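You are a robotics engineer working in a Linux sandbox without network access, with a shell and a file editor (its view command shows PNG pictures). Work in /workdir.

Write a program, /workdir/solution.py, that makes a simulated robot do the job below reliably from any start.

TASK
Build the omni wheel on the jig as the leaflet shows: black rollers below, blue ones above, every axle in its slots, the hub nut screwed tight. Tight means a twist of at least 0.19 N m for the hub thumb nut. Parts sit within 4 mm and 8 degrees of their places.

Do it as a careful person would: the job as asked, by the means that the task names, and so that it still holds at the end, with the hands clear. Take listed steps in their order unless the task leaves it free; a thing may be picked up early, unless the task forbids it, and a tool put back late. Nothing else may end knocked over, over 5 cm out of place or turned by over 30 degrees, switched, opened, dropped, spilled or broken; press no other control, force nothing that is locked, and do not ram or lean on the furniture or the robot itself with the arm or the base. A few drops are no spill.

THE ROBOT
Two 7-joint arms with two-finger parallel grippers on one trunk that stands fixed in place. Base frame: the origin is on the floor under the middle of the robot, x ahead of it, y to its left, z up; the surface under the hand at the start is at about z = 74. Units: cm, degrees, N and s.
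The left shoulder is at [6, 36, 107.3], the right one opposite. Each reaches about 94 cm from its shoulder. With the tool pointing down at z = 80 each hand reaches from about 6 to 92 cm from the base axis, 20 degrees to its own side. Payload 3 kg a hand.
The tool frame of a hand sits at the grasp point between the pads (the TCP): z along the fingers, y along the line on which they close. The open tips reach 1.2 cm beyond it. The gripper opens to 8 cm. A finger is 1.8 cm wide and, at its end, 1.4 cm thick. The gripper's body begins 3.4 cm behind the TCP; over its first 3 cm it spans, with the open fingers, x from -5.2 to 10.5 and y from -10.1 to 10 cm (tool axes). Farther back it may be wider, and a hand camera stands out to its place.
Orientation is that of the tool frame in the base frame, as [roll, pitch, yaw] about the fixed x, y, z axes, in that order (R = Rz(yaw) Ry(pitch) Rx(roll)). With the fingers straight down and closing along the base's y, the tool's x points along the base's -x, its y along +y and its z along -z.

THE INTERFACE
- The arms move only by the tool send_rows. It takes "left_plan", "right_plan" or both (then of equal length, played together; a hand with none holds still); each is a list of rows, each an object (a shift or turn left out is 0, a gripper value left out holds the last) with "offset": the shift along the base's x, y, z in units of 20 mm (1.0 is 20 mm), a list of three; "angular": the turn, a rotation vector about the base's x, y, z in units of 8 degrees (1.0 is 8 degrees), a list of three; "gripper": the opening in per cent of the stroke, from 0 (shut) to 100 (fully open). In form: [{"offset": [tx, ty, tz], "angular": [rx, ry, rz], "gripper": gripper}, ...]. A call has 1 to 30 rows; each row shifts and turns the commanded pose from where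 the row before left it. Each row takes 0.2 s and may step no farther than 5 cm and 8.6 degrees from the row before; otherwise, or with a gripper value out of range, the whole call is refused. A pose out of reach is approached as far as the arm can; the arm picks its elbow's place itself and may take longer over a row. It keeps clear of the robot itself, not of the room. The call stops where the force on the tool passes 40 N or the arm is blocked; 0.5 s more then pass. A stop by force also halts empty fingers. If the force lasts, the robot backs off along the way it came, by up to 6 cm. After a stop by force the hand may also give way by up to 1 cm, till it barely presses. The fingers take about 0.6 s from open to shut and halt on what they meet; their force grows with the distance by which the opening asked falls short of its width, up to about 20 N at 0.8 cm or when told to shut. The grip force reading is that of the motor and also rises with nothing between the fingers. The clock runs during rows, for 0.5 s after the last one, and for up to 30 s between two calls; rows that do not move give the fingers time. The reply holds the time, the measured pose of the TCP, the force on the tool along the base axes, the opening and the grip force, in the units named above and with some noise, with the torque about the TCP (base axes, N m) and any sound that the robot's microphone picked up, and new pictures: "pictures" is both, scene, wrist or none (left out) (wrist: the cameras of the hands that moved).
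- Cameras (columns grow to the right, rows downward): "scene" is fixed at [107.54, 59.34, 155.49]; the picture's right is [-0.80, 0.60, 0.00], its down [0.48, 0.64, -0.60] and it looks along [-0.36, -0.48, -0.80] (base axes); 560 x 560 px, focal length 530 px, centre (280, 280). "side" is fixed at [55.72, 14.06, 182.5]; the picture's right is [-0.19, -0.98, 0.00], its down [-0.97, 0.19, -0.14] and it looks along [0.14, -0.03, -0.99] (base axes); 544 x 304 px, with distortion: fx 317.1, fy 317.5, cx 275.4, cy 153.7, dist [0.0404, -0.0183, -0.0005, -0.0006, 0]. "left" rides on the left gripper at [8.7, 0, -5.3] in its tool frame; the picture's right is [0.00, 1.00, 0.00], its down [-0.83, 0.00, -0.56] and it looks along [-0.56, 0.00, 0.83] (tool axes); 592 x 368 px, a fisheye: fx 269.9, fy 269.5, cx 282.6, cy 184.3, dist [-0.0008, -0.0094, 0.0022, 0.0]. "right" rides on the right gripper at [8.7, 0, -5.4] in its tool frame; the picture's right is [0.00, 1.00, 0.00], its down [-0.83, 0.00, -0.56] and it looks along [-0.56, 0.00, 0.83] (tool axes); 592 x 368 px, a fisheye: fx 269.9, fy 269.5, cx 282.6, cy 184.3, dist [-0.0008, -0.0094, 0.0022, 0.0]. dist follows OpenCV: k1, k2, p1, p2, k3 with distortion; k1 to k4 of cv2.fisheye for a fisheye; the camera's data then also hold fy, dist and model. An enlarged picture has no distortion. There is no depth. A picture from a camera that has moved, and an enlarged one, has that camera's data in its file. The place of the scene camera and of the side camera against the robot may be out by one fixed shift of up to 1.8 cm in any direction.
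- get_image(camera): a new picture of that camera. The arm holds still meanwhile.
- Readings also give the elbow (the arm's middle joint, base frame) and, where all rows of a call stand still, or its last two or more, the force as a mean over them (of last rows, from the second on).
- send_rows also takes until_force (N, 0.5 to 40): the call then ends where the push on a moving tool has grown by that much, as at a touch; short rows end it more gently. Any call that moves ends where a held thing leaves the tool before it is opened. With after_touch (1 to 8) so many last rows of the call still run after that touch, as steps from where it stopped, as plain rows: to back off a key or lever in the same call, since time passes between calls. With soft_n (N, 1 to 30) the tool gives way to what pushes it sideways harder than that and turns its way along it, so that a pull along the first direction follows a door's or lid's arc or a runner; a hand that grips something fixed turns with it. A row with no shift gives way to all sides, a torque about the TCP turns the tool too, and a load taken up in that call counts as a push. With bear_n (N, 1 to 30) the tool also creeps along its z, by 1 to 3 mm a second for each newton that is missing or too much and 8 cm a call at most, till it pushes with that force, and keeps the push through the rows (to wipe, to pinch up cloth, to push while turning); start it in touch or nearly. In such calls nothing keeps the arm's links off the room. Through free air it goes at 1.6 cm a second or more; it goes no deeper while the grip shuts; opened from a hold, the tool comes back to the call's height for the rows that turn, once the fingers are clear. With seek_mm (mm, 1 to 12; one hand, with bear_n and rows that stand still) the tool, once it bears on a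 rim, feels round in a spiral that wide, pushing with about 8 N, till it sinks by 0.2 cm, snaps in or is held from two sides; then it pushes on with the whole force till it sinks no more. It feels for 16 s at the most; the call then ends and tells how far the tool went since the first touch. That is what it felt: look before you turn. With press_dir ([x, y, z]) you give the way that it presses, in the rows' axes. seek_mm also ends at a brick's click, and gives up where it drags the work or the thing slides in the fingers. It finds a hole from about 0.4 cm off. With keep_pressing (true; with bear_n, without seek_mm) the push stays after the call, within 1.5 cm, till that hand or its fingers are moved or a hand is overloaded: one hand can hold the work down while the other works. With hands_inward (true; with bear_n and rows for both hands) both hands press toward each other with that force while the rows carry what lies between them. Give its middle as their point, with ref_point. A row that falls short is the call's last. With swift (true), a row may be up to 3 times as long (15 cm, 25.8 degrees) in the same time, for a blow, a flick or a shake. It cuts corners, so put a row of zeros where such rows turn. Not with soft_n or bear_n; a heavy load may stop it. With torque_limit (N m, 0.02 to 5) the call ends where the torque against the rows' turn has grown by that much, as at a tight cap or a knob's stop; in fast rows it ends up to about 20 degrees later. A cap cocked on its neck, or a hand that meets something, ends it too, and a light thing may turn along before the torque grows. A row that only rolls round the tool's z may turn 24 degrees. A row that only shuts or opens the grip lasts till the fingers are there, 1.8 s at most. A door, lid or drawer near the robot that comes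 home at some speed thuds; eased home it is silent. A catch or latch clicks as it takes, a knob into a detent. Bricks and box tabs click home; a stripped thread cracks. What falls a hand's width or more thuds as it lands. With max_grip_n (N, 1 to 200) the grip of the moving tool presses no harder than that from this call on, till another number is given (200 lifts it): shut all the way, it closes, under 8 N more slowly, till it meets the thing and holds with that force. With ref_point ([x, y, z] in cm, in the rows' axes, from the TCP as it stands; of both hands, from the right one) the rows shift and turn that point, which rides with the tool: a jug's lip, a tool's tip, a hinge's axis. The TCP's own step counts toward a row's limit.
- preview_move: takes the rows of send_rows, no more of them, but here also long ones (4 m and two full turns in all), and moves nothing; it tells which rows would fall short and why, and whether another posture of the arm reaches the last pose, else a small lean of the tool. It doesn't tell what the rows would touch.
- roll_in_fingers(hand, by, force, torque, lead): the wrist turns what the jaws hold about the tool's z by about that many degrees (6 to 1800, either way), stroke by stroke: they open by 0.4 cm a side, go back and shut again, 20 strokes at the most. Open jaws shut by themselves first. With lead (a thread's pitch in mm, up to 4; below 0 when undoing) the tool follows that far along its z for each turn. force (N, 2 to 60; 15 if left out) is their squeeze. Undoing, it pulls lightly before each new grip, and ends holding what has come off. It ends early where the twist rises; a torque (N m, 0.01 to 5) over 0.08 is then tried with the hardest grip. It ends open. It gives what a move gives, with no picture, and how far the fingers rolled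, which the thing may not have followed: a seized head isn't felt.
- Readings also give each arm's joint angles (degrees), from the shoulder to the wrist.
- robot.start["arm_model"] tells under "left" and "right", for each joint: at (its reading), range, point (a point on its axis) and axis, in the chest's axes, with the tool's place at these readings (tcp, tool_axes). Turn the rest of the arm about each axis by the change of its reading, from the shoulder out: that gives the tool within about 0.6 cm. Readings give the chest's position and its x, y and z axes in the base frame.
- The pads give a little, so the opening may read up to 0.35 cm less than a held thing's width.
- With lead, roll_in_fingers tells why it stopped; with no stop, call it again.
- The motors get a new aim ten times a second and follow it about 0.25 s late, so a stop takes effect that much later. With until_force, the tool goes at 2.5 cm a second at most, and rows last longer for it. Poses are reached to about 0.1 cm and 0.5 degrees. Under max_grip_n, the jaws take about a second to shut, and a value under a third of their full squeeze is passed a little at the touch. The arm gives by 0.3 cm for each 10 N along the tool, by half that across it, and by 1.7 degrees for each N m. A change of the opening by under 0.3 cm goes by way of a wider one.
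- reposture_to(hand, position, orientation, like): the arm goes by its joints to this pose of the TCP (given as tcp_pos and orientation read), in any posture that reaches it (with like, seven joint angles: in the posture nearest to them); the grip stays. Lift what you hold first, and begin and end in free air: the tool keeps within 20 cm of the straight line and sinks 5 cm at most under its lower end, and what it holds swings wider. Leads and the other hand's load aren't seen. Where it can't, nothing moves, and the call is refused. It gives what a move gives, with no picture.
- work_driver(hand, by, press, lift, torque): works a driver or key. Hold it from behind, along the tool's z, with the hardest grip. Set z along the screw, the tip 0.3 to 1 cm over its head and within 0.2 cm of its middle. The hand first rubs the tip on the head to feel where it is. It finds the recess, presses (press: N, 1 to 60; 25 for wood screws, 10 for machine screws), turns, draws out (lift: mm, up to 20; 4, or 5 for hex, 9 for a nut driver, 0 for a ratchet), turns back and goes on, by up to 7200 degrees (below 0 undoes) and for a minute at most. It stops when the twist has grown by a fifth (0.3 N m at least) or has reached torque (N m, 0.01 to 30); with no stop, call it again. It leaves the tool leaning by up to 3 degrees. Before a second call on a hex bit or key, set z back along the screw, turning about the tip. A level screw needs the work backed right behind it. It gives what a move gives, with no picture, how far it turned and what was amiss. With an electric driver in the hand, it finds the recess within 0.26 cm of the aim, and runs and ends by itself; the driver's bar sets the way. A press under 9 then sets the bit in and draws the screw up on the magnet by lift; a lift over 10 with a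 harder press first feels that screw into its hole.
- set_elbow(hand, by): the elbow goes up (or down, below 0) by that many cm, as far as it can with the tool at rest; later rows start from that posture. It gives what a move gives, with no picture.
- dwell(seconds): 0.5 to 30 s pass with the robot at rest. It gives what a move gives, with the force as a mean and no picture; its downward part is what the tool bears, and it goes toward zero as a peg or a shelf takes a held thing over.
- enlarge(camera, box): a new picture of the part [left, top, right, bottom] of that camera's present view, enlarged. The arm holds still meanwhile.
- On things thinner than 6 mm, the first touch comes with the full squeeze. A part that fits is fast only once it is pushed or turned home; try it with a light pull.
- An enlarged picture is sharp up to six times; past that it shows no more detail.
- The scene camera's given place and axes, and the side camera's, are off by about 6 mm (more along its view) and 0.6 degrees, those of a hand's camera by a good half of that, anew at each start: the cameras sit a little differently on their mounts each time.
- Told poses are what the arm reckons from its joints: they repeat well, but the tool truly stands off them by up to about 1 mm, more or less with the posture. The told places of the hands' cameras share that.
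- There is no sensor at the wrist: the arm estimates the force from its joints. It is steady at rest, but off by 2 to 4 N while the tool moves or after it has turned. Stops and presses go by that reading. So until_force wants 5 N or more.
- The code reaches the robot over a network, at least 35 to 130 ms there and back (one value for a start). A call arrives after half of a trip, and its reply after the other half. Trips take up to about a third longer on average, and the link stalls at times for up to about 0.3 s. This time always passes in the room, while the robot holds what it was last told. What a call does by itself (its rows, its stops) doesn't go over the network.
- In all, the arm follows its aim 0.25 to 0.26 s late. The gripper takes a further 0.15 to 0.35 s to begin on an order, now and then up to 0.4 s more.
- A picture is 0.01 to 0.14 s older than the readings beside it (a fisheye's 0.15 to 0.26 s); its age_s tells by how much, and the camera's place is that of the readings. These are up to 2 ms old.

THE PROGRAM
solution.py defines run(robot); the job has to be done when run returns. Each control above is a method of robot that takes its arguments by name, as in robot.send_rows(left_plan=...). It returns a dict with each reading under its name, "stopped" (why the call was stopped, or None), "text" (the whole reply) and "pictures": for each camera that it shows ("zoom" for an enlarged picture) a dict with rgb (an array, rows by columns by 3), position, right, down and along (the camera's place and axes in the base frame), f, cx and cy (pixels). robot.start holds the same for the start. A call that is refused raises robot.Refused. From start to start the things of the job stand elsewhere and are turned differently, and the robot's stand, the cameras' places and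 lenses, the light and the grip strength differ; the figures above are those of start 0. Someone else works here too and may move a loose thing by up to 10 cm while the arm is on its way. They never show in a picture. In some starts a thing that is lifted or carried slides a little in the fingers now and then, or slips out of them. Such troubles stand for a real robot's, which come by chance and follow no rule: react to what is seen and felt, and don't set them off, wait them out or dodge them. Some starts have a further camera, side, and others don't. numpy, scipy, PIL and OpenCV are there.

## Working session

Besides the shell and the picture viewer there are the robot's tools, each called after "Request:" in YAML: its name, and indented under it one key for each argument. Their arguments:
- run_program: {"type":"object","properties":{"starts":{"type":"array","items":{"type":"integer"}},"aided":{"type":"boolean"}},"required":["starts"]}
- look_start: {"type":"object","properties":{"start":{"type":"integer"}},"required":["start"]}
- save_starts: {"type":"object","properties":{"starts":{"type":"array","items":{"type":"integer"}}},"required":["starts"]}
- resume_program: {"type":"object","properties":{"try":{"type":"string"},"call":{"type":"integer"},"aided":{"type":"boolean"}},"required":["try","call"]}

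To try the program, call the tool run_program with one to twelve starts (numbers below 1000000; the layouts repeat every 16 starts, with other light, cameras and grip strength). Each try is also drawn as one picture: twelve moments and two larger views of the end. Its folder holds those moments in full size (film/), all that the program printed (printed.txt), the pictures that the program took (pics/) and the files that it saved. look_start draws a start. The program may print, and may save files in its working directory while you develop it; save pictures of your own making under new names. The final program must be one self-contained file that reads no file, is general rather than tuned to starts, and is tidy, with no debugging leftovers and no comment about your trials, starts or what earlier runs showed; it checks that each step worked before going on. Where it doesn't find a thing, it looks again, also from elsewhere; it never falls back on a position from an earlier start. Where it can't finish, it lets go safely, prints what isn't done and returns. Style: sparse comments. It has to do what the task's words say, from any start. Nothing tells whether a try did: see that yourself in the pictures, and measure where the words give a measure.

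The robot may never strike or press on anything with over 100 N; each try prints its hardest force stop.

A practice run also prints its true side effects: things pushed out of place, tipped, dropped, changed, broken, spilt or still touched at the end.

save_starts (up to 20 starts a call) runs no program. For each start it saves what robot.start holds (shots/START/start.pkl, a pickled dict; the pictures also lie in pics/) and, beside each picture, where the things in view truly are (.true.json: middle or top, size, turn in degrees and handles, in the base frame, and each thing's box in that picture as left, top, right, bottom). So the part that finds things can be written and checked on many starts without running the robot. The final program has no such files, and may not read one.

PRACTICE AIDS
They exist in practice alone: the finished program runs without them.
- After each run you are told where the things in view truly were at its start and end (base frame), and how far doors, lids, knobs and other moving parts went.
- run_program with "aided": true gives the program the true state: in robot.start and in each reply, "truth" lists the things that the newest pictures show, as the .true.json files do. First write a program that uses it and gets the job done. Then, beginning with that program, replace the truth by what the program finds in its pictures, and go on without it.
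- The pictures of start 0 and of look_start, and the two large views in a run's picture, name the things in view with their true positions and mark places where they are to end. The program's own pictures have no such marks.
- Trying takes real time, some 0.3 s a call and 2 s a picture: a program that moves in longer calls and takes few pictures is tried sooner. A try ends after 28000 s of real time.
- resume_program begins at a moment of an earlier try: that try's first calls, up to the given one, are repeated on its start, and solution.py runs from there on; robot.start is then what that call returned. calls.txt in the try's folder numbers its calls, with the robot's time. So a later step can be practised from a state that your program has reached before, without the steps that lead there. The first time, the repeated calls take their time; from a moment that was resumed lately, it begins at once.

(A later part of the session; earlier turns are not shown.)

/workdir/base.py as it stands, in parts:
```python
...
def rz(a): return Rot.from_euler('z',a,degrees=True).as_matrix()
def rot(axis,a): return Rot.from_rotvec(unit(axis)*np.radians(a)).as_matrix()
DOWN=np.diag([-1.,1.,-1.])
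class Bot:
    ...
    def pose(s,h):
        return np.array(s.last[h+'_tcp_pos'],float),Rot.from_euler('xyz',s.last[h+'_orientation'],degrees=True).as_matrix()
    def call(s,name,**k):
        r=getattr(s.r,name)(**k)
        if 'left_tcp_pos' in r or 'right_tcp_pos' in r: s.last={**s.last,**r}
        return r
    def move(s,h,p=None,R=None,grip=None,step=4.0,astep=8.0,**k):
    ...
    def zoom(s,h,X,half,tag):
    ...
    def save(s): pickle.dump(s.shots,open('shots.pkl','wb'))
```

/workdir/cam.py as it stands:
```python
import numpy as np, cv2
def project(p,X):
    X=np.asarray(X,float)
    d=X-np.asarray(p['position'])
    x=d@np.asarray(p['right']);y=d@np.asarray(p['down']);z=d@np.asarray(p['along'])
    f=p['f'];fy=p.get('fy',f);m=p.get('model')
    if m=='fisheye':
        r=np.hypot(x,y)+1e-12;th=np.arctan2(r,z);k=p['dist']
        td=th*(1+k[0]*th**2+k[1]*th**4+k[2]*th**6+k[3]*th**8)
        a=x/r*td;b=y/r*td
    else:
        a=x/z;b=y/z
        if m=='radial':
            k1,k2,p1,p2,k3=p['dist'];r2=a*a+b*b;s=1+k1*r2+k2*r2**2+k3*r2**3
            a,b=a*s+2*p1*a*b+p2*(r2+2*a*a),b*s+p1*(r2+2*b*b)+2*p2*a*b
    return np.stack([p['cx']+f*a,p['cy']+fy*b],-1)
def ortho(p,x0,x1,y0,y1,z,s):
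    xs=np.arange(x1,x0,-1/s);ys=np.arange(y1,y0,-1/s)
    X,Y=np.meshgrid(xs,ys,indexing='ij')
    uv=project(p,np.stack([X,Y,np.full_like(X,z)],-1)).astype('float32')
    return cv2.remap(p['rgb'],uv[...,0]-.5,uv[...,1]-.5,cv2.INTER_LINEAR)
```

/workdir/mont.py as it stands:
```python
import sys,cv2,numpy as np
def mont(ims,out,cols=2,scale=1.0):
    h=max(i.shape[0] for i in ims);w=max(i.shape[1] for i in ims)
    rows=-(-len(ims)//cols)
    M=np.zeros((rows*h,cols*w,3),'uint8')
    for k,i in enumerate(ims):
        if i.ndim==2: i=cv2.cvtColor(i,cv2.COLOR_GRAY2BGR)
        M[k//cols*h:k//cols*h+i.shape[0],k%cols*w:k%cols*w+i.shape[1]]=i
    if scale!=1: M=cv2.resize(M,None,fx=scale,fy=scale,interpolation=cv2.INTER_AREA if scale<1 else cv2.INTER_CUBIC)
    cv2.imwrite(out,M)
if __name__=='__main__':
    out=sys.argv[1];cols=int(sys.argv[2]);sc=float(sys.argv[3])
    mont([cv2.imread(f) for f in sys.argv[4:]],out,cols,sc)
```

View /workdir/v/a.png

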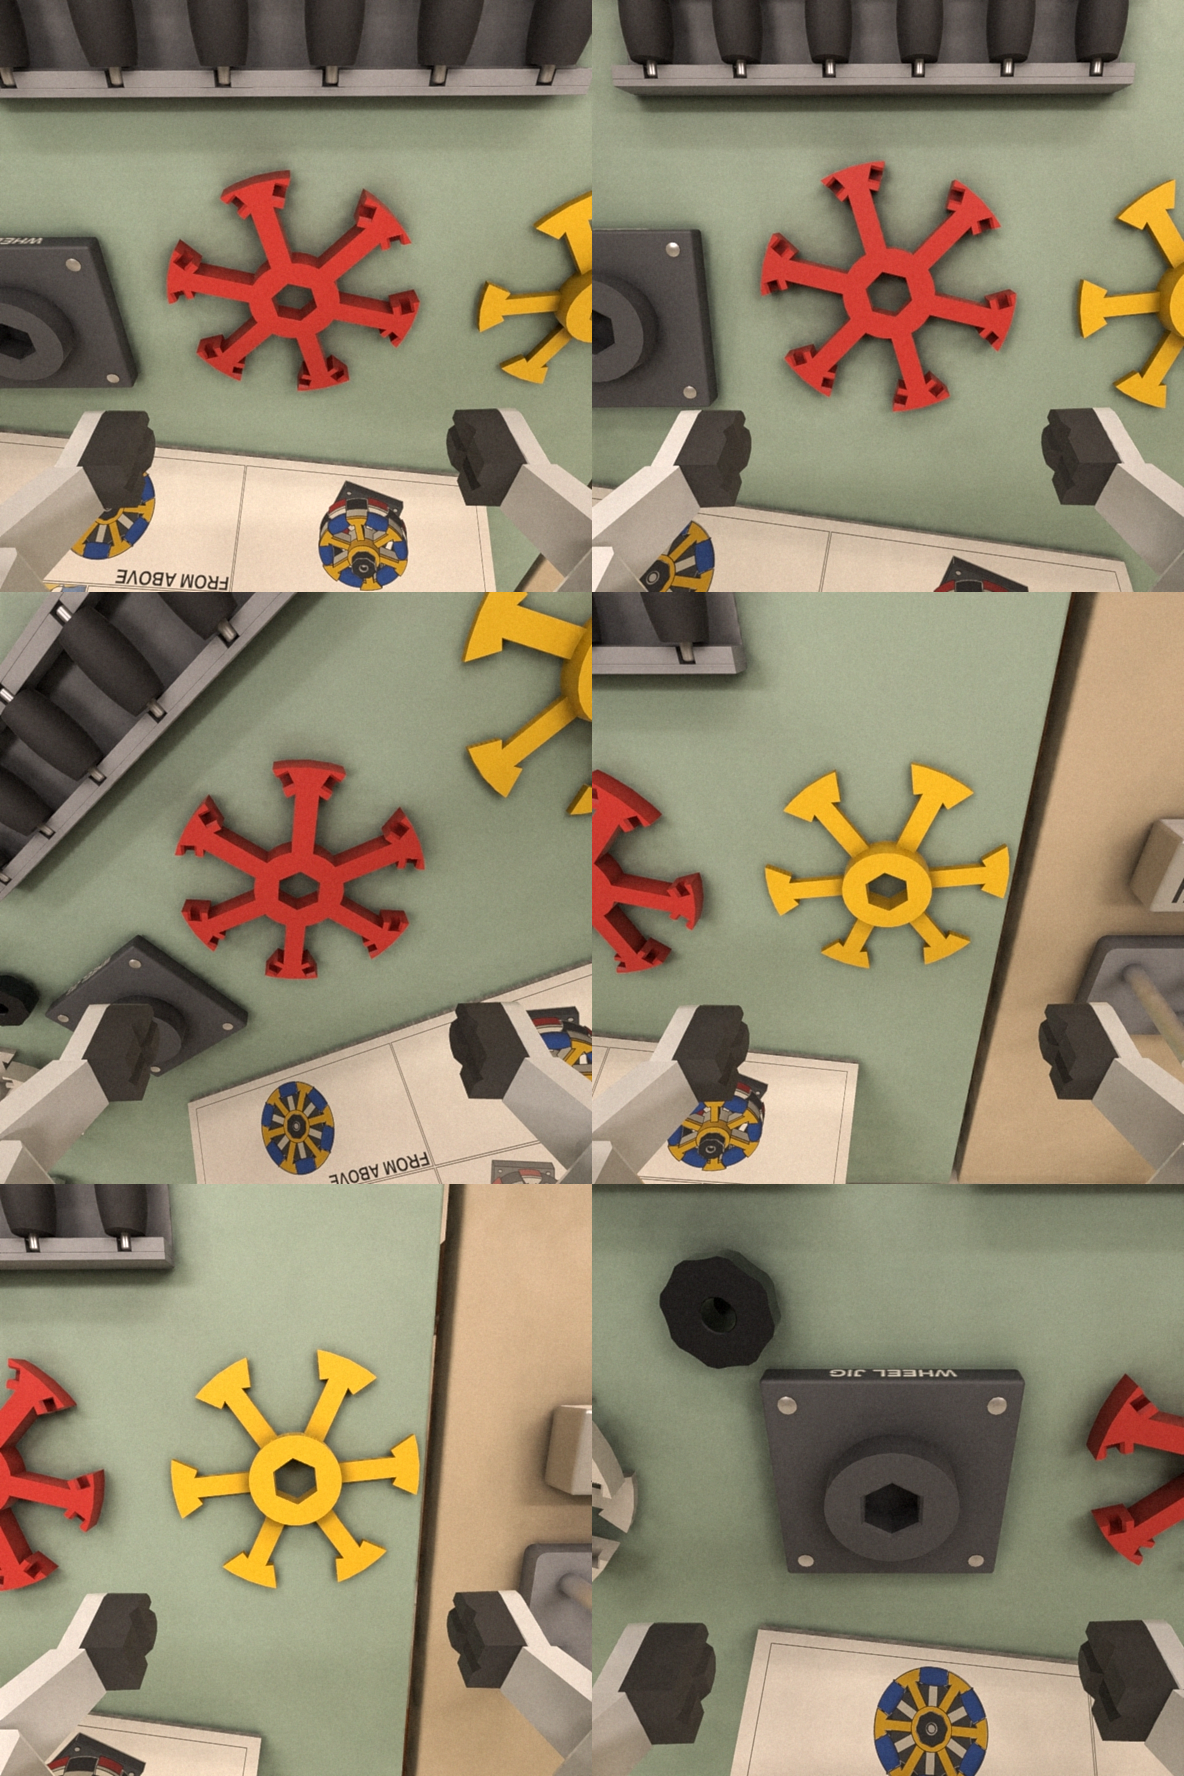

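View /workdir/v/b.png

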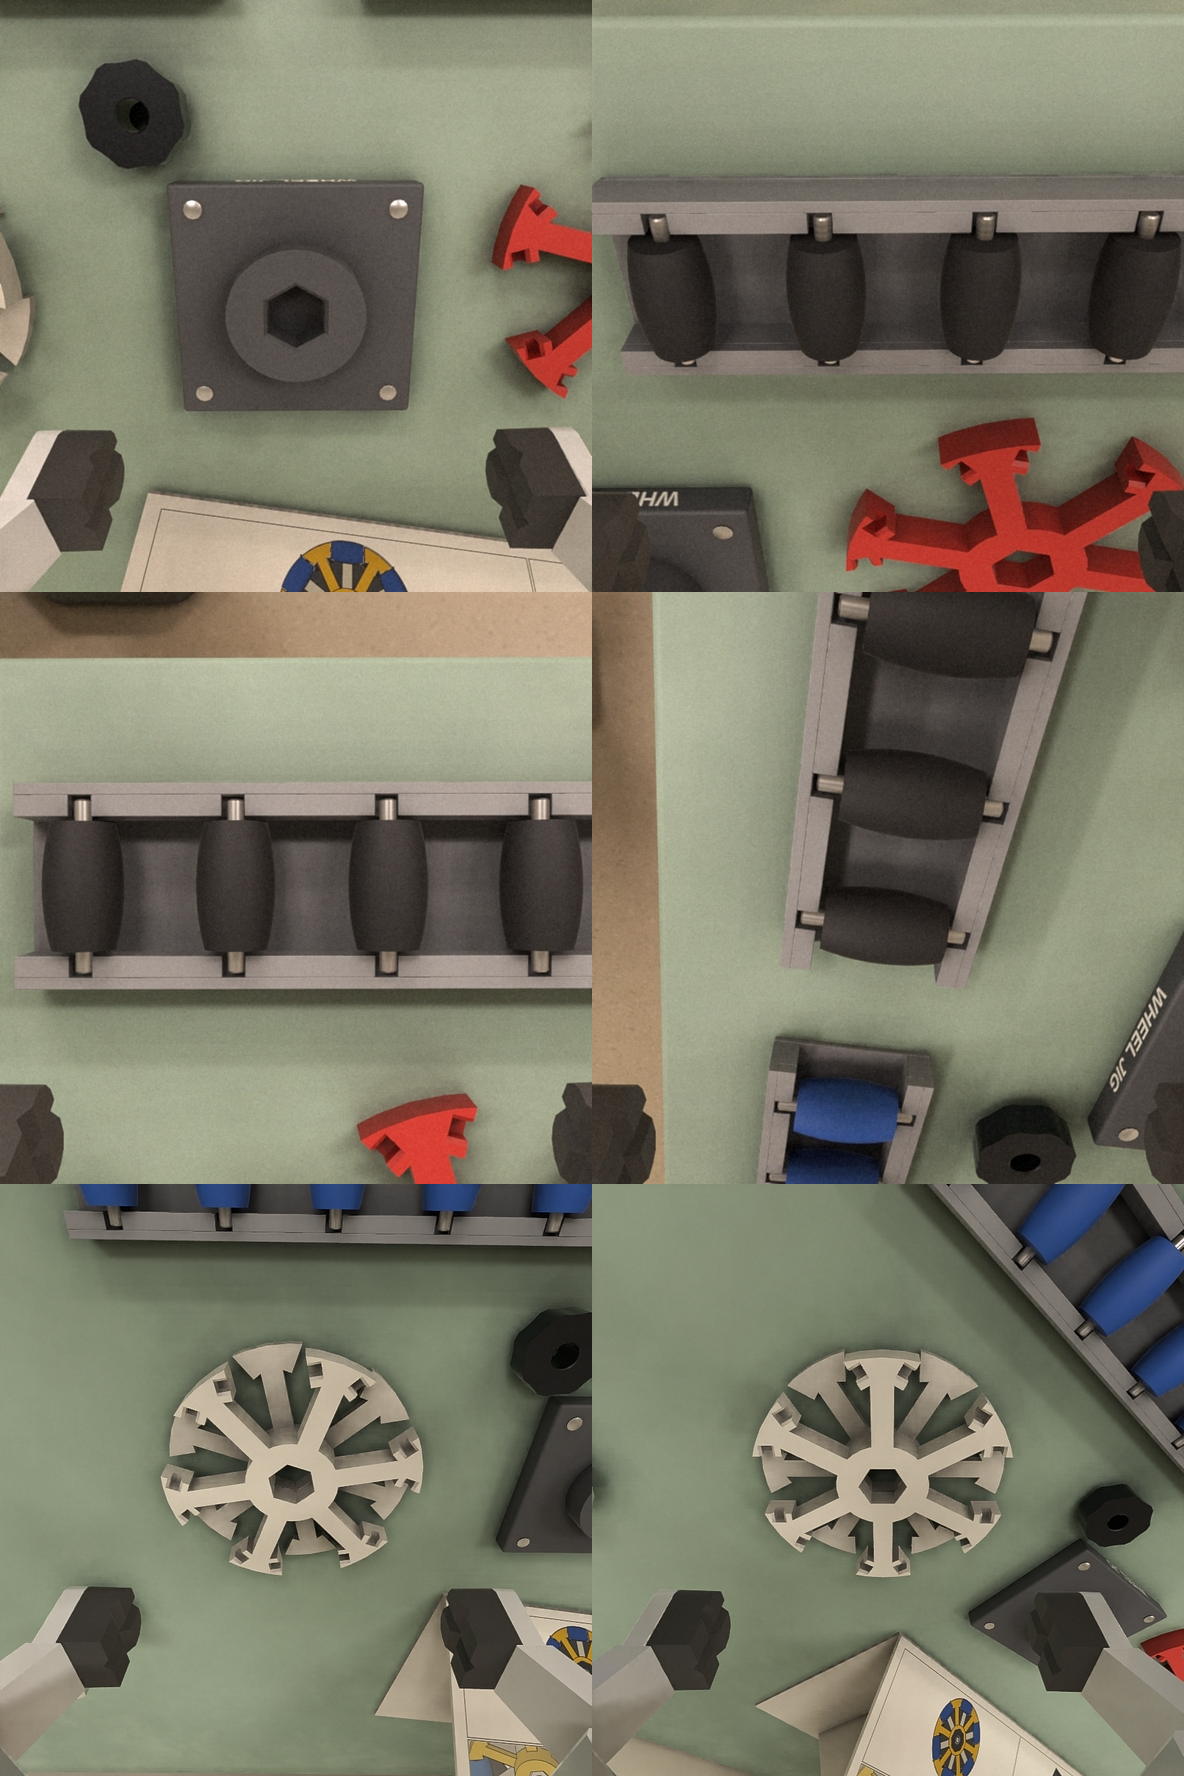

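View /workdir/v/c.png

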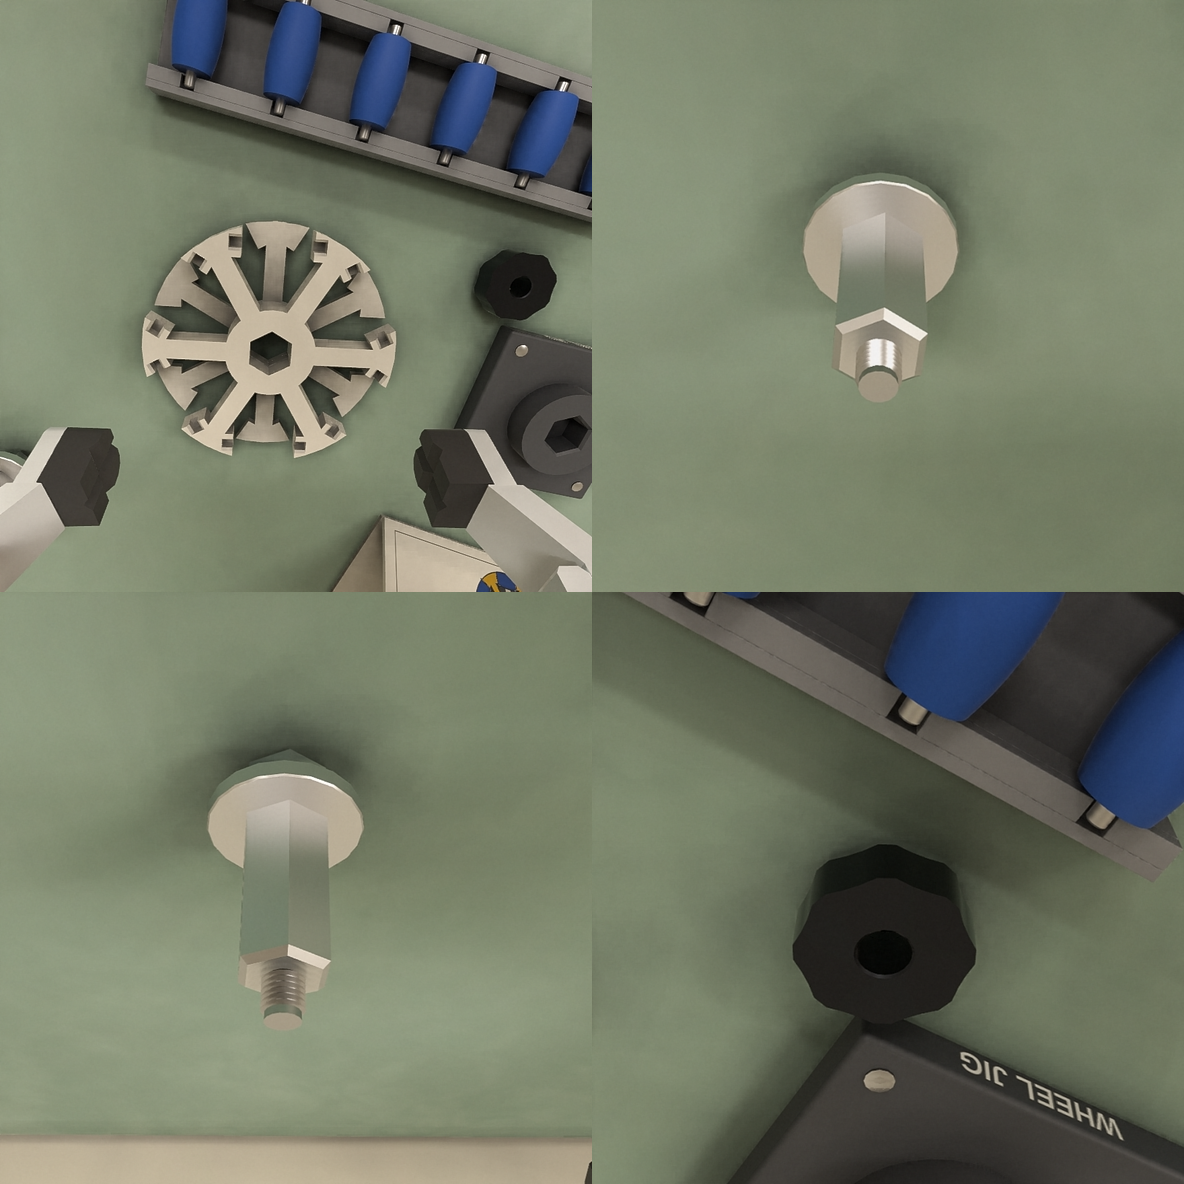

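```bash
cd /workdir; python3 -c "
import pickle,numpy as np
np.set_printoptions(precision=4,suppress=True)
S=pickle.load(open('runs/003_start11/shots.pkl','rb'))
for z in S:
    p,R=z['tool']
    print(z['tag'],z['f'],z['cx'],z['cy'],R.T@(z['position']-p),R.T@z['along'],R.T@z['right'],z['age_s'],list(z)[:10] if z is S[0] else '')
"
cat > ex1.py <<'E'
def view(b,h,X,yaw,dist,tag,pitch=0,half=None,size=9):
    R=rz(yaw)@rot([0,1,0],pitch)@DOWN
    cam=np.array([8.7,0,-5.3]); al=np.array([-.56,0,.83])
    p=np.array(X)-R@(cam+al*dist)
    r=b.move(h,p,R)
    r=b.call('dwell',seconds=0.5)
    print(tag,p.round(2),b.pose(h)[0],b.last[h+'_orientation'],b.last[h+'_joint angles'],b.last[h+'_force'],r['time_s'])
    return b.zoom(h,X,270*size/dist/1.6,tag)
def run(robot):
    b=Bot(robot)
    # gripper shape, seen by the other hand
    b.move('right',[56,-8,100],DOWN)
    for yaw in (0,90,45,-90):
        b.move('right',[56,-8,100],rz(yaw)@DOWN)
        view(b,'left',[56,-8,104],-90,36,'grip',pitch=-56,size=14)
    b.move('right',[56,-8,100],DOWN,grip=2.3)
    b.move('right',[56,-8,100],DOWN,grip=2.3)
    view(b,'left',[56,-8,101],-90,36,'grip',pitch=-56,size=4)
    b.move('right',[56,-8,100],rz(90)@DOWN)
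    view(b,'left',[56,-8,101],-90,36,'grip',pitch=-56,size=4)
    b.move('left',[55,35,100],DOWN)
    b.move('right',[56,-30,100],DOWN,grip=8)
    for yaw,pitch in ((0,0),(60,0),(-60,0),(0,-30),(-50,-30),(50,-30)):
        view(b,'right',[66.4,-25.9,78.3],yaw,24,'hub',pitch=pitch,size=6)
    b.save()
E
cat base.py cam.py ex1.py | grep -v "from cam import" > solution.py
```

```text
red 404.6 293.7 296.5 [ 8.6889  0.0149 -5.3997] [-0.5629 -0.0015  0.8264] [-0.0008  1.      0.0014] 0.227 ['position', 'right', 'down', 'along', 'f', 'cx', 'cy', 'age_s', 'rgb', 'tool']
redtop 403.0 297.2 296.4 [ 8.7193  0.0395 -5.3949] [-0.5617 -0.0013  0.8274] [-0.0015  1.      0.0006] 0.241 
red 402.5 297.2 298.6 [ 8.7396 -0.012  -5.4396] [-0.5633 -0.0009  0.8262] [0.0008 1.0001 0.0016] 0.254 
yel 402.0 294.8 299.5 [ 8.7198  0.0469 -5.3702] [-0.5611 -0.0003  0.8277] [-0.0009  1.     -0.0003] 0.241 
yeltop 402.8 294.8 295.4 [ 8.6751  0.0285 -5.3209] [-0.5606 -0.0022  0.8282] [-0.0001  1.      0.0024] 0.23 
jig 503.6 296.1 296.6 [ 8.729   0.0014 -5.3796] [-0.5627 -0.0041  0.8266] [-0.0019  1.      0.0037] 0.247 
jigtop 502.3 296.1 288.5 [ 8.7188  0.     -5.3967] [-0.5625 -0.0019  0.8268] [-0.0014  1.      0.0014] 0.248 
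rack 678.9 290.1 300.9 [ 8.7195  0.0254 -5.4048] [-0.5624 -0.0012  0.8269] [-0.0009  1.      0.0009] 0.227 
racktop 678.9 296.0 300.9 [ 8.7503  0.0013 -5.3639] [-0.5617 -0.0014  0.8273] [-0.0013  1.      0.0008] 0.224 
rackside 678.9 296.0 300.9 [ 8.7254 -0.0188 -5.4094] [-0.5635  0.      0.8261] [0.0016 1.     0.001 ] 0.227 
white 404.7 298.5 296.4 [ 8.7493  0.0305 -5.3447] [-0.5626 -0.0006  0.8267] [-0.0002  1.      0.0005] 0.153 
white 402.0 294.8 300.5 [ 8.7139  0.0504 -5.3502] [-0.5613 -0.0018  0.8276] [-0.0023  1.      0.0006] 0.184 
whitetop 396.8 274.2 323.3 [ 8.7079  0.0295 -5.3231] [-0.5621 -0.001   0.827 ] [-0.0011  1.      0.0005] 0.157 
hub 983.5 294.2 298.9 [ 8.75   -0.0293 -5.32  ] [-0.5618 -0.0013  0.8273] [0.0006 1.     0.002 ] 0.155 
hub 834.2 292.6 305.4 [ 8.7988  0.0347 -5.3552] [-0.5608 -0.0004  0.8279] [0.0005 1.     0.0009] 0.18 
nut 976.4 296.3 289.4 [ 8.7047  0.11   -5.41  ] [-0.5621  0.0007  0.8271] [-0.0001  1.     -0.0009] 0.175 
```

Request:
run_program:
  starts: [7]
  aided: true

```text
start 7: the program ran to its end; ended at 62 s after 46 calls; force stops 0; side effects: none; picture: runs/004_start7/film.png
truly, at the start (base frame, cm): wheel hub middle [66.4, -25.9, 78.3], turned -10.0 degrees; red spoke plate middle [78.2, 31.5, 74.7], turned 37.0 degrees; white spoke plate middle [81.0, -2.3, 75.2], turned 58.0 degrees; yellow cover plate middle [74.4, 53.1, 74.7], turned -178.0 degrees; black roller middle [62.0, 41.5, 75.6], turned -90.0 degrees; black roller middle [62.0, 36.9, 75.6], turned -90.0 degrees; black roller middle [62.0, 32.3, 75.6], turned -90.0 degrees; black roller middle [62.0, 27.7, 75.6], turned -90.0 degrees; black roller middle [62.0, 23.1, 75.6], turned -90.0 degrees; black roller middle [62.0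, 18.5, 75.6], turned -90.0 degrees; blue roller middle [62.0, 9.5, 75.6], turned -90.0 degrees; blue roller middle [62.0, 4.9, 75.6], turned -90.0 degrees; blue roller middle [62.0, 0.3, 75.6], turned -90.0 degrees; blue roller middle [62.0, -4.3, 75.6], turned -90.0 degrees; blue roller middle [62.0, -8.9, 75.6], turned -90.0 degrees; blue roller middle [62.0, -13.5, 75.6], turned -90.0 degrees
truly, at the end (base frame, cm): wheel hub middle [66.4, -25.9, 78.3], turned -10.0 degrees; red spoke plate middle [78.2, 31.5, 74.7], turned 37.0 degrees; white spoke plate middle [81.0, -2.3, 75.2], turned 58.0 degrees; yellow cover plate middle [74.4, 53.1, 74.7], turned -178.0 degrees; black roller middle [62.0, 41.5, 75.6], turned -90.0 degrees; black roller middle [62.0, 36.9, 75.6], turned -90.0 degrees; black roller middle [62.0, 32.3, 75.6], turned -90.0 degrees; black roller middle [62.0, 27.7, 75.6], turned -90.0 degrees; black roller middle [62.0, 23.1, 75.6], turned -90.0 degrees; black roller middle [62.0, 18.5, 75.6], turned -90.0 degrees; blue roller middle [62.0, 9.5, 75.6], turned -90.0 degrees; blue roller middle [62.0, 4.9, 75.6], turned -90.0 degrees; blue roller middle [62.0, 0.3, 75.6], turned -90.0 degrees; blue roller middle [62.0, -4.3, 75.6], turned -90.0 degrees; blue roller middle [62.0, -8.9, 75.6], turned -90.0 degrees; blue roller middle [62.0, -13.5, 75.6], turned -90.0 degrees
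grip [ 56.    18.79 108.24] [ 55.96  18.87 108.31] [179.6, 56.0, 89.8] [35.5, -4.1, -31.6, 129.5, 61.3, 66.6, -119.0] [1.0, 1.2, -1.0] 6.3
grip [ 56.    18.79 108.24] [ 56.09  18.81 108.22] [-179.5, 56.1, 90.5] [35.5, -3.5, -31.6, 129.1, 61.6, 67.1, -118.8] [1.6, 1.4, -0.9] 11.4
grip [ 56.    18.79 108.24] [ 55.99  18.78 108.2 ] [-179.5, 56.1, 90.5] [35.5, -3.7, -31.6, 129.3, 61.5, 67.0, -118.8] [1.4, 1.3, -0.7] 15.2
grip [ 56.    18.79 108.24] [ 55.97  18.77 108.22] [-179.5, 56.1, 90.5] [35.5, -3.7, -31.5, 129.3, 61.5, 67.0, -118.8] [1.1, 0.8, -0.6] 21.2
grip [ 56.    18.79 105.24] [ 56.01  18.82 105.25] [179.6, 56.0, 89.8] [35.2, -0.9, -31.4, 130.5, 64.2, 66.0, -123.2] [1.5, -0.3, -1.1] 27.1
grip [ 56.    18.79 105.24] [ 56.01  18.82 105.25] [179.6, 56.0, 89.8] [35.2, -0.9, -31.4, 130.5, 64.2, 66.0, -123.2] [1.4, 0.6, -0.6] 32.2
hub [ 61.66 -25.9   92.92] [ 61.72 -25.9   92.84] [-179.9, -0.2, -179.7] [12.6, 14.0, -2.3, 122.9, 0.8, 43.3, 9.4] [0.1, -0.8, 2.6] 40.8
hub [ 64.03 -30.    92.92] [ 64.04 -29.99  92.99] [-179.8, 0.0, -120.2] [5.1, 16.2, 0.8, 119.4, -0.5, 44.2, -53.5] [1.5, -2.6, 1.4] 44.3
hub [ 64.03 -21.8   92.92] [ 64.05 -21.73  92.95] [179.9, 0.2, 120.2] [24.8, 18.7, -11.4, 116.2, 4.9, 45.5, 70.3] [1.1, 0.2, 0.9] 49.1
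hub [ 54.99 -25.9   88.59] [ 54.98 -25.93  88.66] [179.6, 29.9, 179.9] [64.1, 21.4, -63.2, 144.6, -70.1, -16.5, 81.5] [-2.3, 0.9, 2.1] 53.6
hub [ 59.06 -17.16  88.59] [ 59.05 -17.22  88.52] [-179.9, 29.7, 130.1] [64.3, 22.8, -40.7, 128.9, -29.7, 29.8, 102.2] [-2.2, -0.2, 3.3] 57.0
hub [ 59.06 -34.64  88.59] [ 59.04 -34.6   88.64] [179.9, 30.3, -130.3] [-81.6, 48.6, 69.4, 138.1, -57.0, 18.5, -20.4] [0.0, -2.1, 1.2] 62.0
```

```bash
cd /workdir/runs/004_start7; f=(pics/*zoom.png); python3 /workdir/mont.py /workdir/v/a.png 2 1 ${f[@]:0:6}; python3 /workdir/mont.py /workdir/v/b.png 2 1 ${f[@]:6:6}
```

```text
(no output)
```

View /workdir/v/a.png

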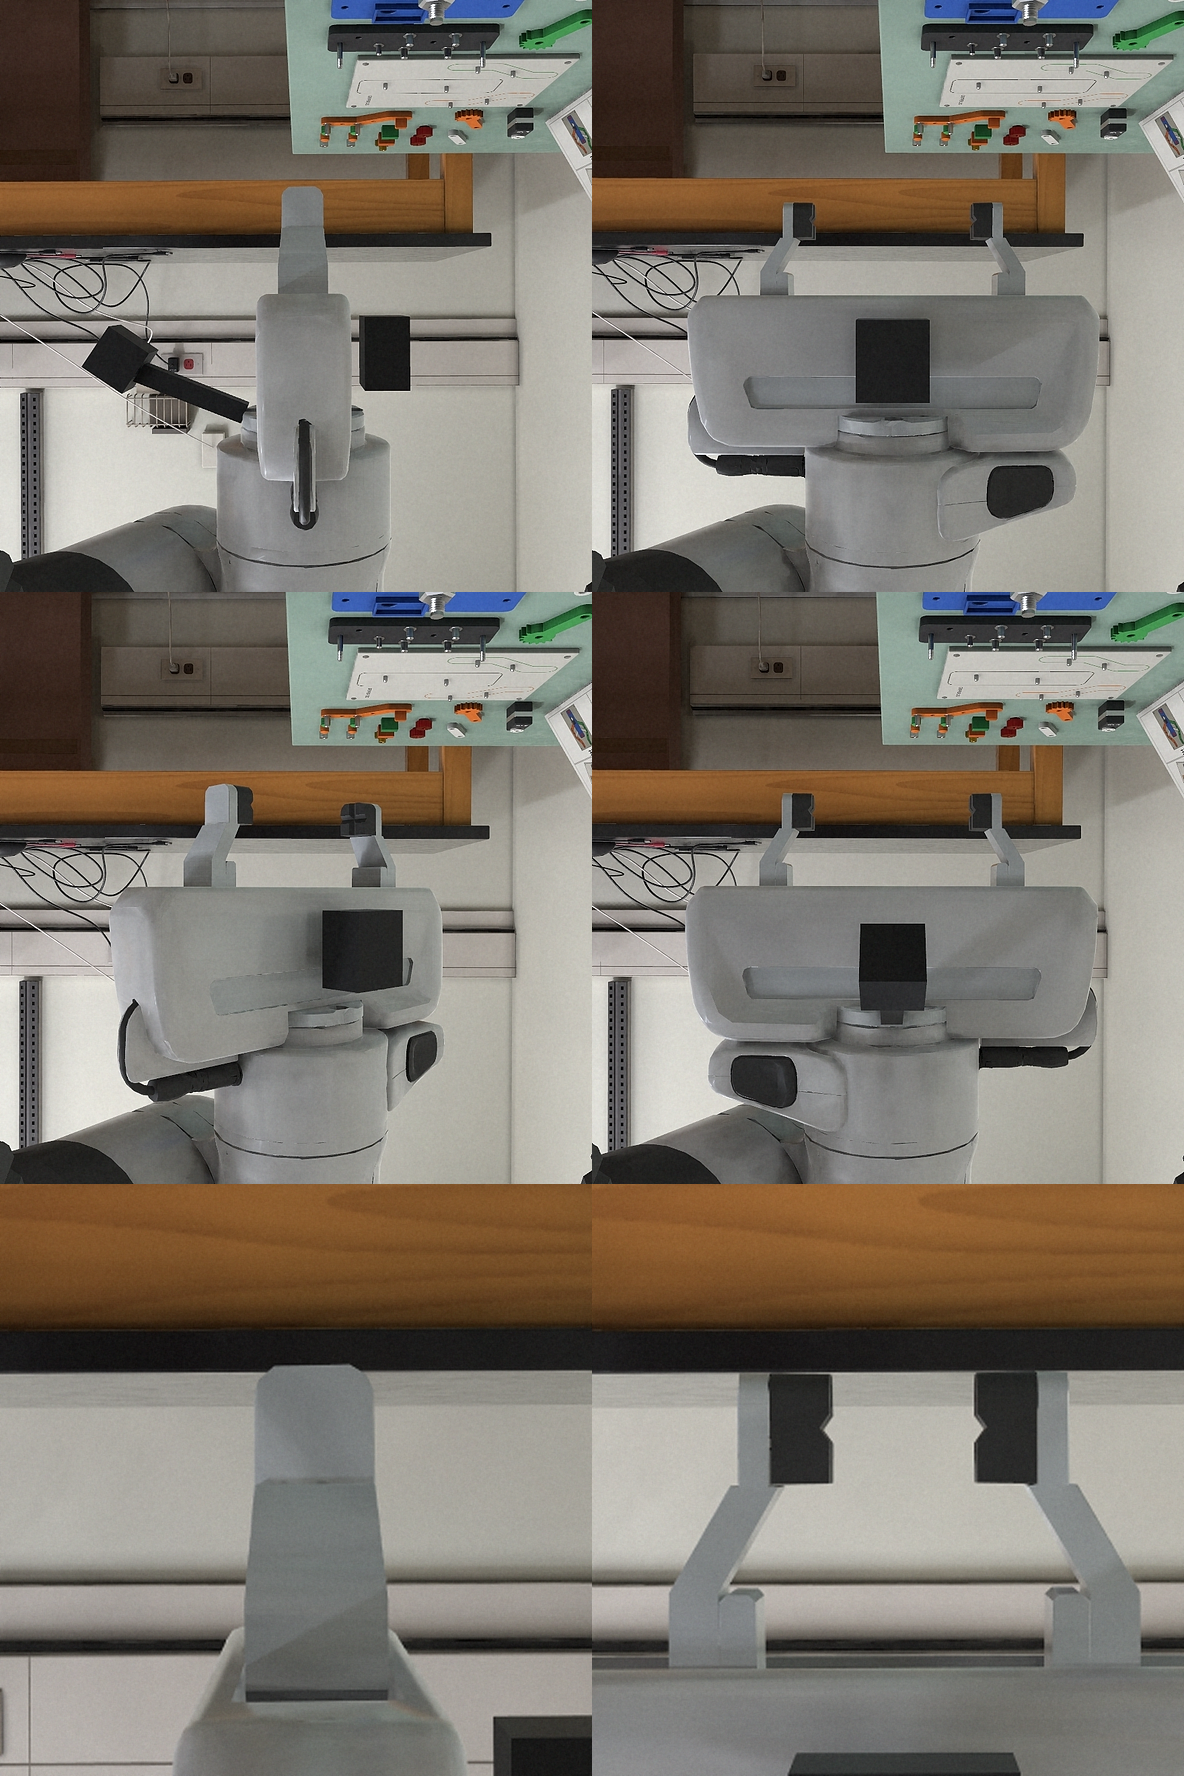

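View /workdir/v/b.png

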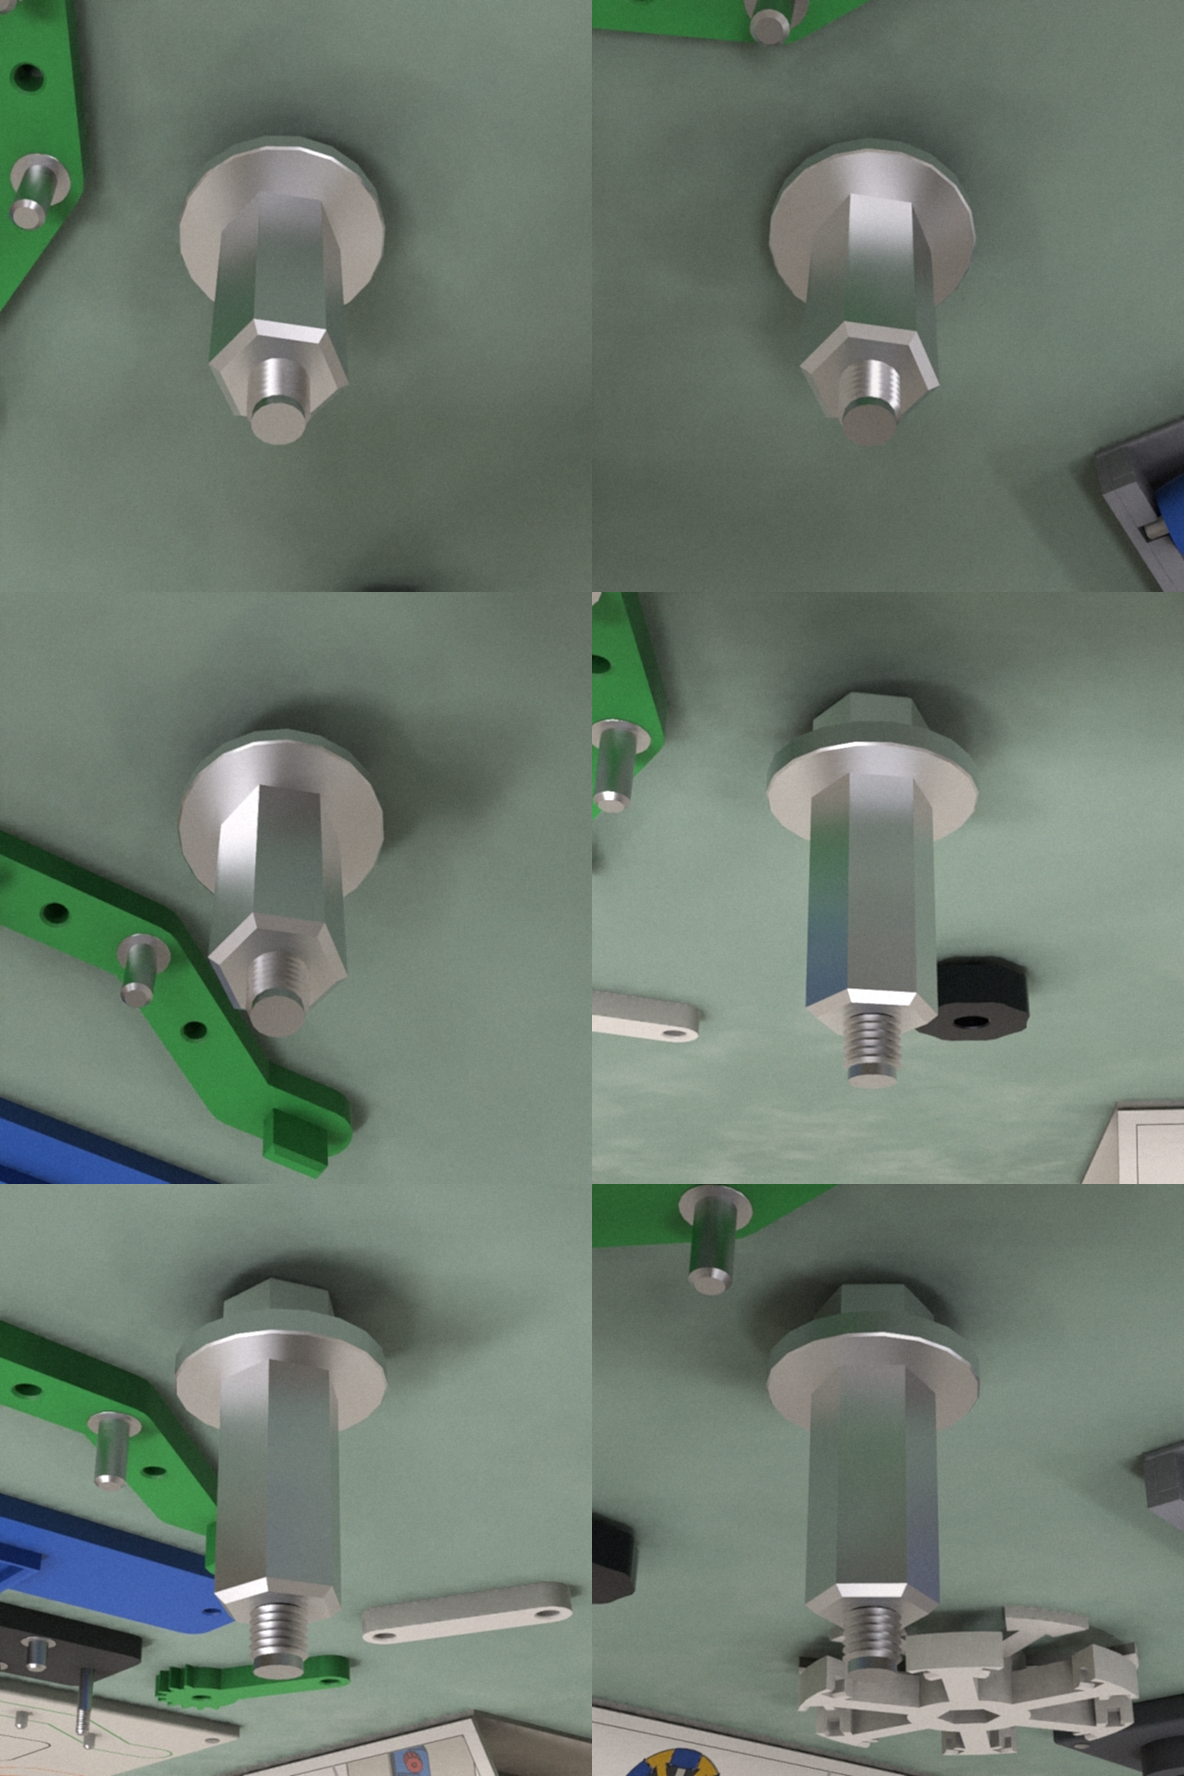

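```bash
cd /workdir; cat > ex1.py <<'E'
def view(b,h,X,yaw,dist,tag,pitch=0,half=None,size=9):
    R=rz(yaw)@rot([0,1,0],pitch)@DOWN
    cam=np.array([8.7,0,-5.3]); al=np.array([-.56,0,.83])
    p=np.array(X)-R@(cam+al*dist)
    r=b.move(h,p,R)
    r=b.call('dwell',seconds=0.5)
    print(tag,p.round(2),b.pose(h)[0],b.last[h+'_orientation'],b.last[h+'_joint angles'],b.last[h+'_force'],r['time_s'])
    return b.zoom(h,X,270*size/dist/1.6,tag)
def run(robot):
    b=Bot(robot)
    b.move('right',[50,-45,105],DOWN)
    for X,tag,sz,d in (([74.6,18.1,75],'red',9,24),([78.2,36.6,75],'yel',9,24),([77,4,76],'jig',7.5,22)):
        for yaw,pitch in ((0,0),(70,0),(-70,0),(-20,-18),(0,15)):
            view(b,'left',X,yaw,d,tag,pitch=pitch,size=sz)
    for yaw,pitch in ((0,0),(70,0),(-70,0),(0,30),(-90,-15)):
        view(b,'left',[62,15,75.6],yaw,20,'rack',pitch=pitch,size=5.5)
    b.move('left',[50,40,100],DOWN)
    for X,tag,sz,d in (([75.6,-11.3,75.5],'white',9,24),([79.5,-33,75],'nut',3.5,22),([71.9,-28.1,78.3],'hub',6,26)):
        for yaw,pitch in ((0,0),(70,0),(-70,0),(20,-18),(0,15)):
            view(b,'right',X,yaw,d,tag,pitch=pitch,size=sz)
    for yaw,pitch in ((0,0),(70,0),(-70,0),(0,30),(90,-15)):
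        view(b,'right',[62,-7,75.6],yaw,20,'bluerack',pitch=pitch,size=5.5)
    b.move('right',[62,-30,95],DOWN)
    for h in ('left','right'):
      for g in (8,5,2.5,0):
        b.move(h,grip=g); b.call('dwell',seconds=1.5)
        p,R=b.pose(h)
        z=b.zoom(h,p,(60+g*11)/1.6,'finger'); z['width']=b.last[h+'_grip_width']; print(z['width'])
    b.save()
E
cat base.py cam.py ex1.py | grep -v "from cam import" > solution.py
```

```text
(no output)
```

Request:
run_program:
  starts: [5]
  aided: true

```text
start 5: the program ran to its end; ended at 188 s after 147 calls; force stops 0; side effects: none; picture: runs/005_start5/film.png
truly, at the start (base frame, cm): wheel hub middle [71.9, -28.1, 78.3], turned -47.0 degrees; red spoke plate middle [74.6, 18.1, 74.7], turned 174.0 degrees; white spoke plate middle [75.6, -11.3, 75.2], turned 11.0 degrees; yellow cover plate middle [78.2, 36.6, 74.7], turned 100.0 degrees; black roller middle [62.0, 31.5, 75.6], turned -90.0 degrees; black roller middle [62.0, 26.9, 75.6], turned -90.0 degrees; black roller middle [62.0, 22.3, 75.6], turned -90.0 degrees; black roller middle [62.0, 17.7, 75.6], turned -90.0 degrees; black roller middle [62.0, 13.1, 75.6], turned -90.0 degrees; black roller middle [62.0, 8.5, 75.6], turned -90.0 degrees; blue roller middle [62.0, -0.5, 75.6], turned -90.0 degrees; blue roller middle [62.0, -5.1, 75.6], turned -90.0 degrees; blue roller middle [62.0, -9.7, 75.6], turned -90.0 degrees; blue roller middle [62.0, -14.3, 75.6], turned -90.0 degrees; blue roller middle [62.0, -18.9, 75.6], turned -90.0 degrees; blue roller middle [62.0, -23.5, 75.6], turned -90.0 degrees
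truly, at the end (base frame, cm): wheel hub middle [71.9, -28.1, 78.3], turned -47.0 degrees; red spoke plate middle [74.6, 18.1, 74.7], turned 174.0 degrees; white spoke plate middle [75.6, -11.3, 75.2], turned 11.0 degrees; yellow cover plate middle [78.2, 36.6, 74.7], turned 100.0 degrees; black roller middle [62.0, 31.5, 75.6], turned -90.0 degrees; black roller middle [62.0, 26.9, 75.6], turned -90.0 degrees; black roller middle [62.0, 22.3, 75.6], turned -90.0 degrees; black roller middle [62.0, 17.7, 75.6], turned -90.0 degrees; black roller middle [62.0, 13.1, 75.6], turned -90.0 degrees; black roller middle [62.0, 8.5, 75.6], turned -90.0 degrees; blue roller middle [62.0, -0.5, 75.6], turned -90.0 degrees; blue roller middle [62.0, -5.1, 75.6], turned -90.0 degrees; blue roller middle [62.0, -9.7, 75.6], turned -90.0 degrees; blue roller middle [62.0, -14.3, 75.6], turned -90.0 degrees; blue roller middle [62.0, -18.9, 75.6], turned -90.0 degrees; blue roller middle [62.0, -23.5, 75.6], turned -90.0 degrees
 [73.92 -6.86 90.12] [-179.9, 0.1, 110.2] [28.8, 45.0, -7.7, 76.9, 6.3, 58.6, 89.9] [-1.7, 0.5, -0.1] 91.4
white [ 67.12 -14.39  87.94] [ 67.09 -14.47  88.  ] [180.0, 18.2, -160.3] [10.5, 26.8, 8.3, 119.0, -10.6, 16.5, 7.3] [-0.7, 1.3, 0.0] 95.8
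white [ 74.81 -11.3   90.85] [ 74.79 -11.3   90.79] [179.8, -14.9, -179.8] [14.2, 55.5, 7.8, 55.0, -1.3, 83.8, 19.6] [0.2, -0.9, 0.2] 98.6
nut [ 75.88 -33.    87.96] [ 75.9  -32.98  88.02] [180.0, -0.4, 179.9] [-0.4, 39.1, 3.4, 90.1, -2.7, 51.3, 4.1] [-0.4, -0.2, 0.1] 101.5
nut [ 78.26 -36.4   87.96] [ 78.23 -36.44  87.87] [179.9, 0.2, -110.0] [-12.2, 44.3, 15.3, 83.0, -12.8, 54.5, -63.6] [-0.7, 1.3, 2.2] 105.2
nut [ 78.26 -29.6   87.96] [ 78.22 -29.59  87.9 ] [-179.9, 0.0, 110.0] [12.3, 44.1, -9.5, 82.2, 8.1, 54.5, 70.8] [-0.8, 0.2, -2.3] 110.5
nut [ 72.5  -35.55  86.21] [ 72.42 -35.59  86.24] [179.9, 18.2, -160.1] [-14.8, 31.8, 14.8, 114.4, -1.9, 18.0, -21.5] [-0.3, 2.0, -0.5] 114.6
nut [ 79.36 -33.    88.46] [ 79.4  -33.02  88.4 ] [180.0, -14.9, -179.9] [-0.3, 59.5, 4.9, 50.9, -3.5, 84.6, 3.4] [-0.9, -0.8, 0.4] 117.5
hub [ 66.04 -28.1   94.58] [ 66.15 -28.09  94.5 ] [-179.9, -0.3, 179.9] [0.9, 18.6, 7.0, 113.2, -3.1, 48.7, 9.7] [-0.3, 0.2, -0.1] 120.9
hub [ 69.9  -33.61  94.58] [ 69.88 -33.6   94.68] [179.7, -0.1, -110.0] [-11.3, 24.1, 14.9, 105.2, -7.7, 52.0, -62.9] [-0.8, 0.1, 0.5] 125.2
hub [ 69.9  -22.59  94.58] [ 69.84 -22.56  94.52] [-179.8, 0.1, 109.9] [13.8, 25.6, -2.1, 102.2, 1.0, 52.4, 81.5] [0.1, 0.9, -1.7] 130.6
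hub [ 61.94 -31.73  91.97] [ 61.91 -31.75  91.97] [179.8, 18.0, -160.0] [-11.1, 10.7, 15.3, 136.7, 8.8, 15.9, -24.6] [-1.3, 0.7, 0.1] 134.8
hub [ 70.45 -28.1   95.54] [ 70.41 -28.07  95.5 ] [-179.8, -15.0, -179.8] [0.4, 33.3, 7.8, 86.0, -2.7, 75.8, 8.3] [-0.6, 0.8, -0.5] 137.5
bluerack [59.5 -7.  86.9] [59.51 -7.07 86.9 ] [179.6, -0.1, 179.7] [17.2, 26.6, 11.4, 114.5, -7.3, 39.5, 33.4] [-0.4, 0.8, 0.4] 141.4
bluerack [61.14 -9.35 86.9 ] [61.16 -9.29 86.97] [-179.7, -0.1, -109.7] [4.1, 28.7, 22.6, 113.1, -16.7, 41.1, -33.3] [-1.3, -1.0, 1.0] 144.9
bluerack [61.14 -4.65 86.9 ] [61.23 -4.64 86.93] [-179.8, 0.0, 109.8] [31.8, 29.9, -2.4, 108.0, 1.8, 42.3, 98.7] [-1.8, 1.0, -0.4] 150.2
bluerack [65.48 -7.   86.64] [65.49 -7.07 86.6 ] [179.6, -29.6, -179.8] [13.0, 53.3, 14.9, 66.8, 0.4, 87.9, 24.8] [-0.6, 0.1, 0.4] 153.9
bluerack [ 62.   -12.34  85.87] [ 61.95 -12.24  85.85] [-179.8, 14.6, -90.0] [-15.5, 32.2, 36.6, 118.7, -8.9, 30.5, -66.5] [-0.3, 1.9, 0.8] 159.0
8.0
4.99
2.5
0.0
8.0
4.99
2.5
0.0
```

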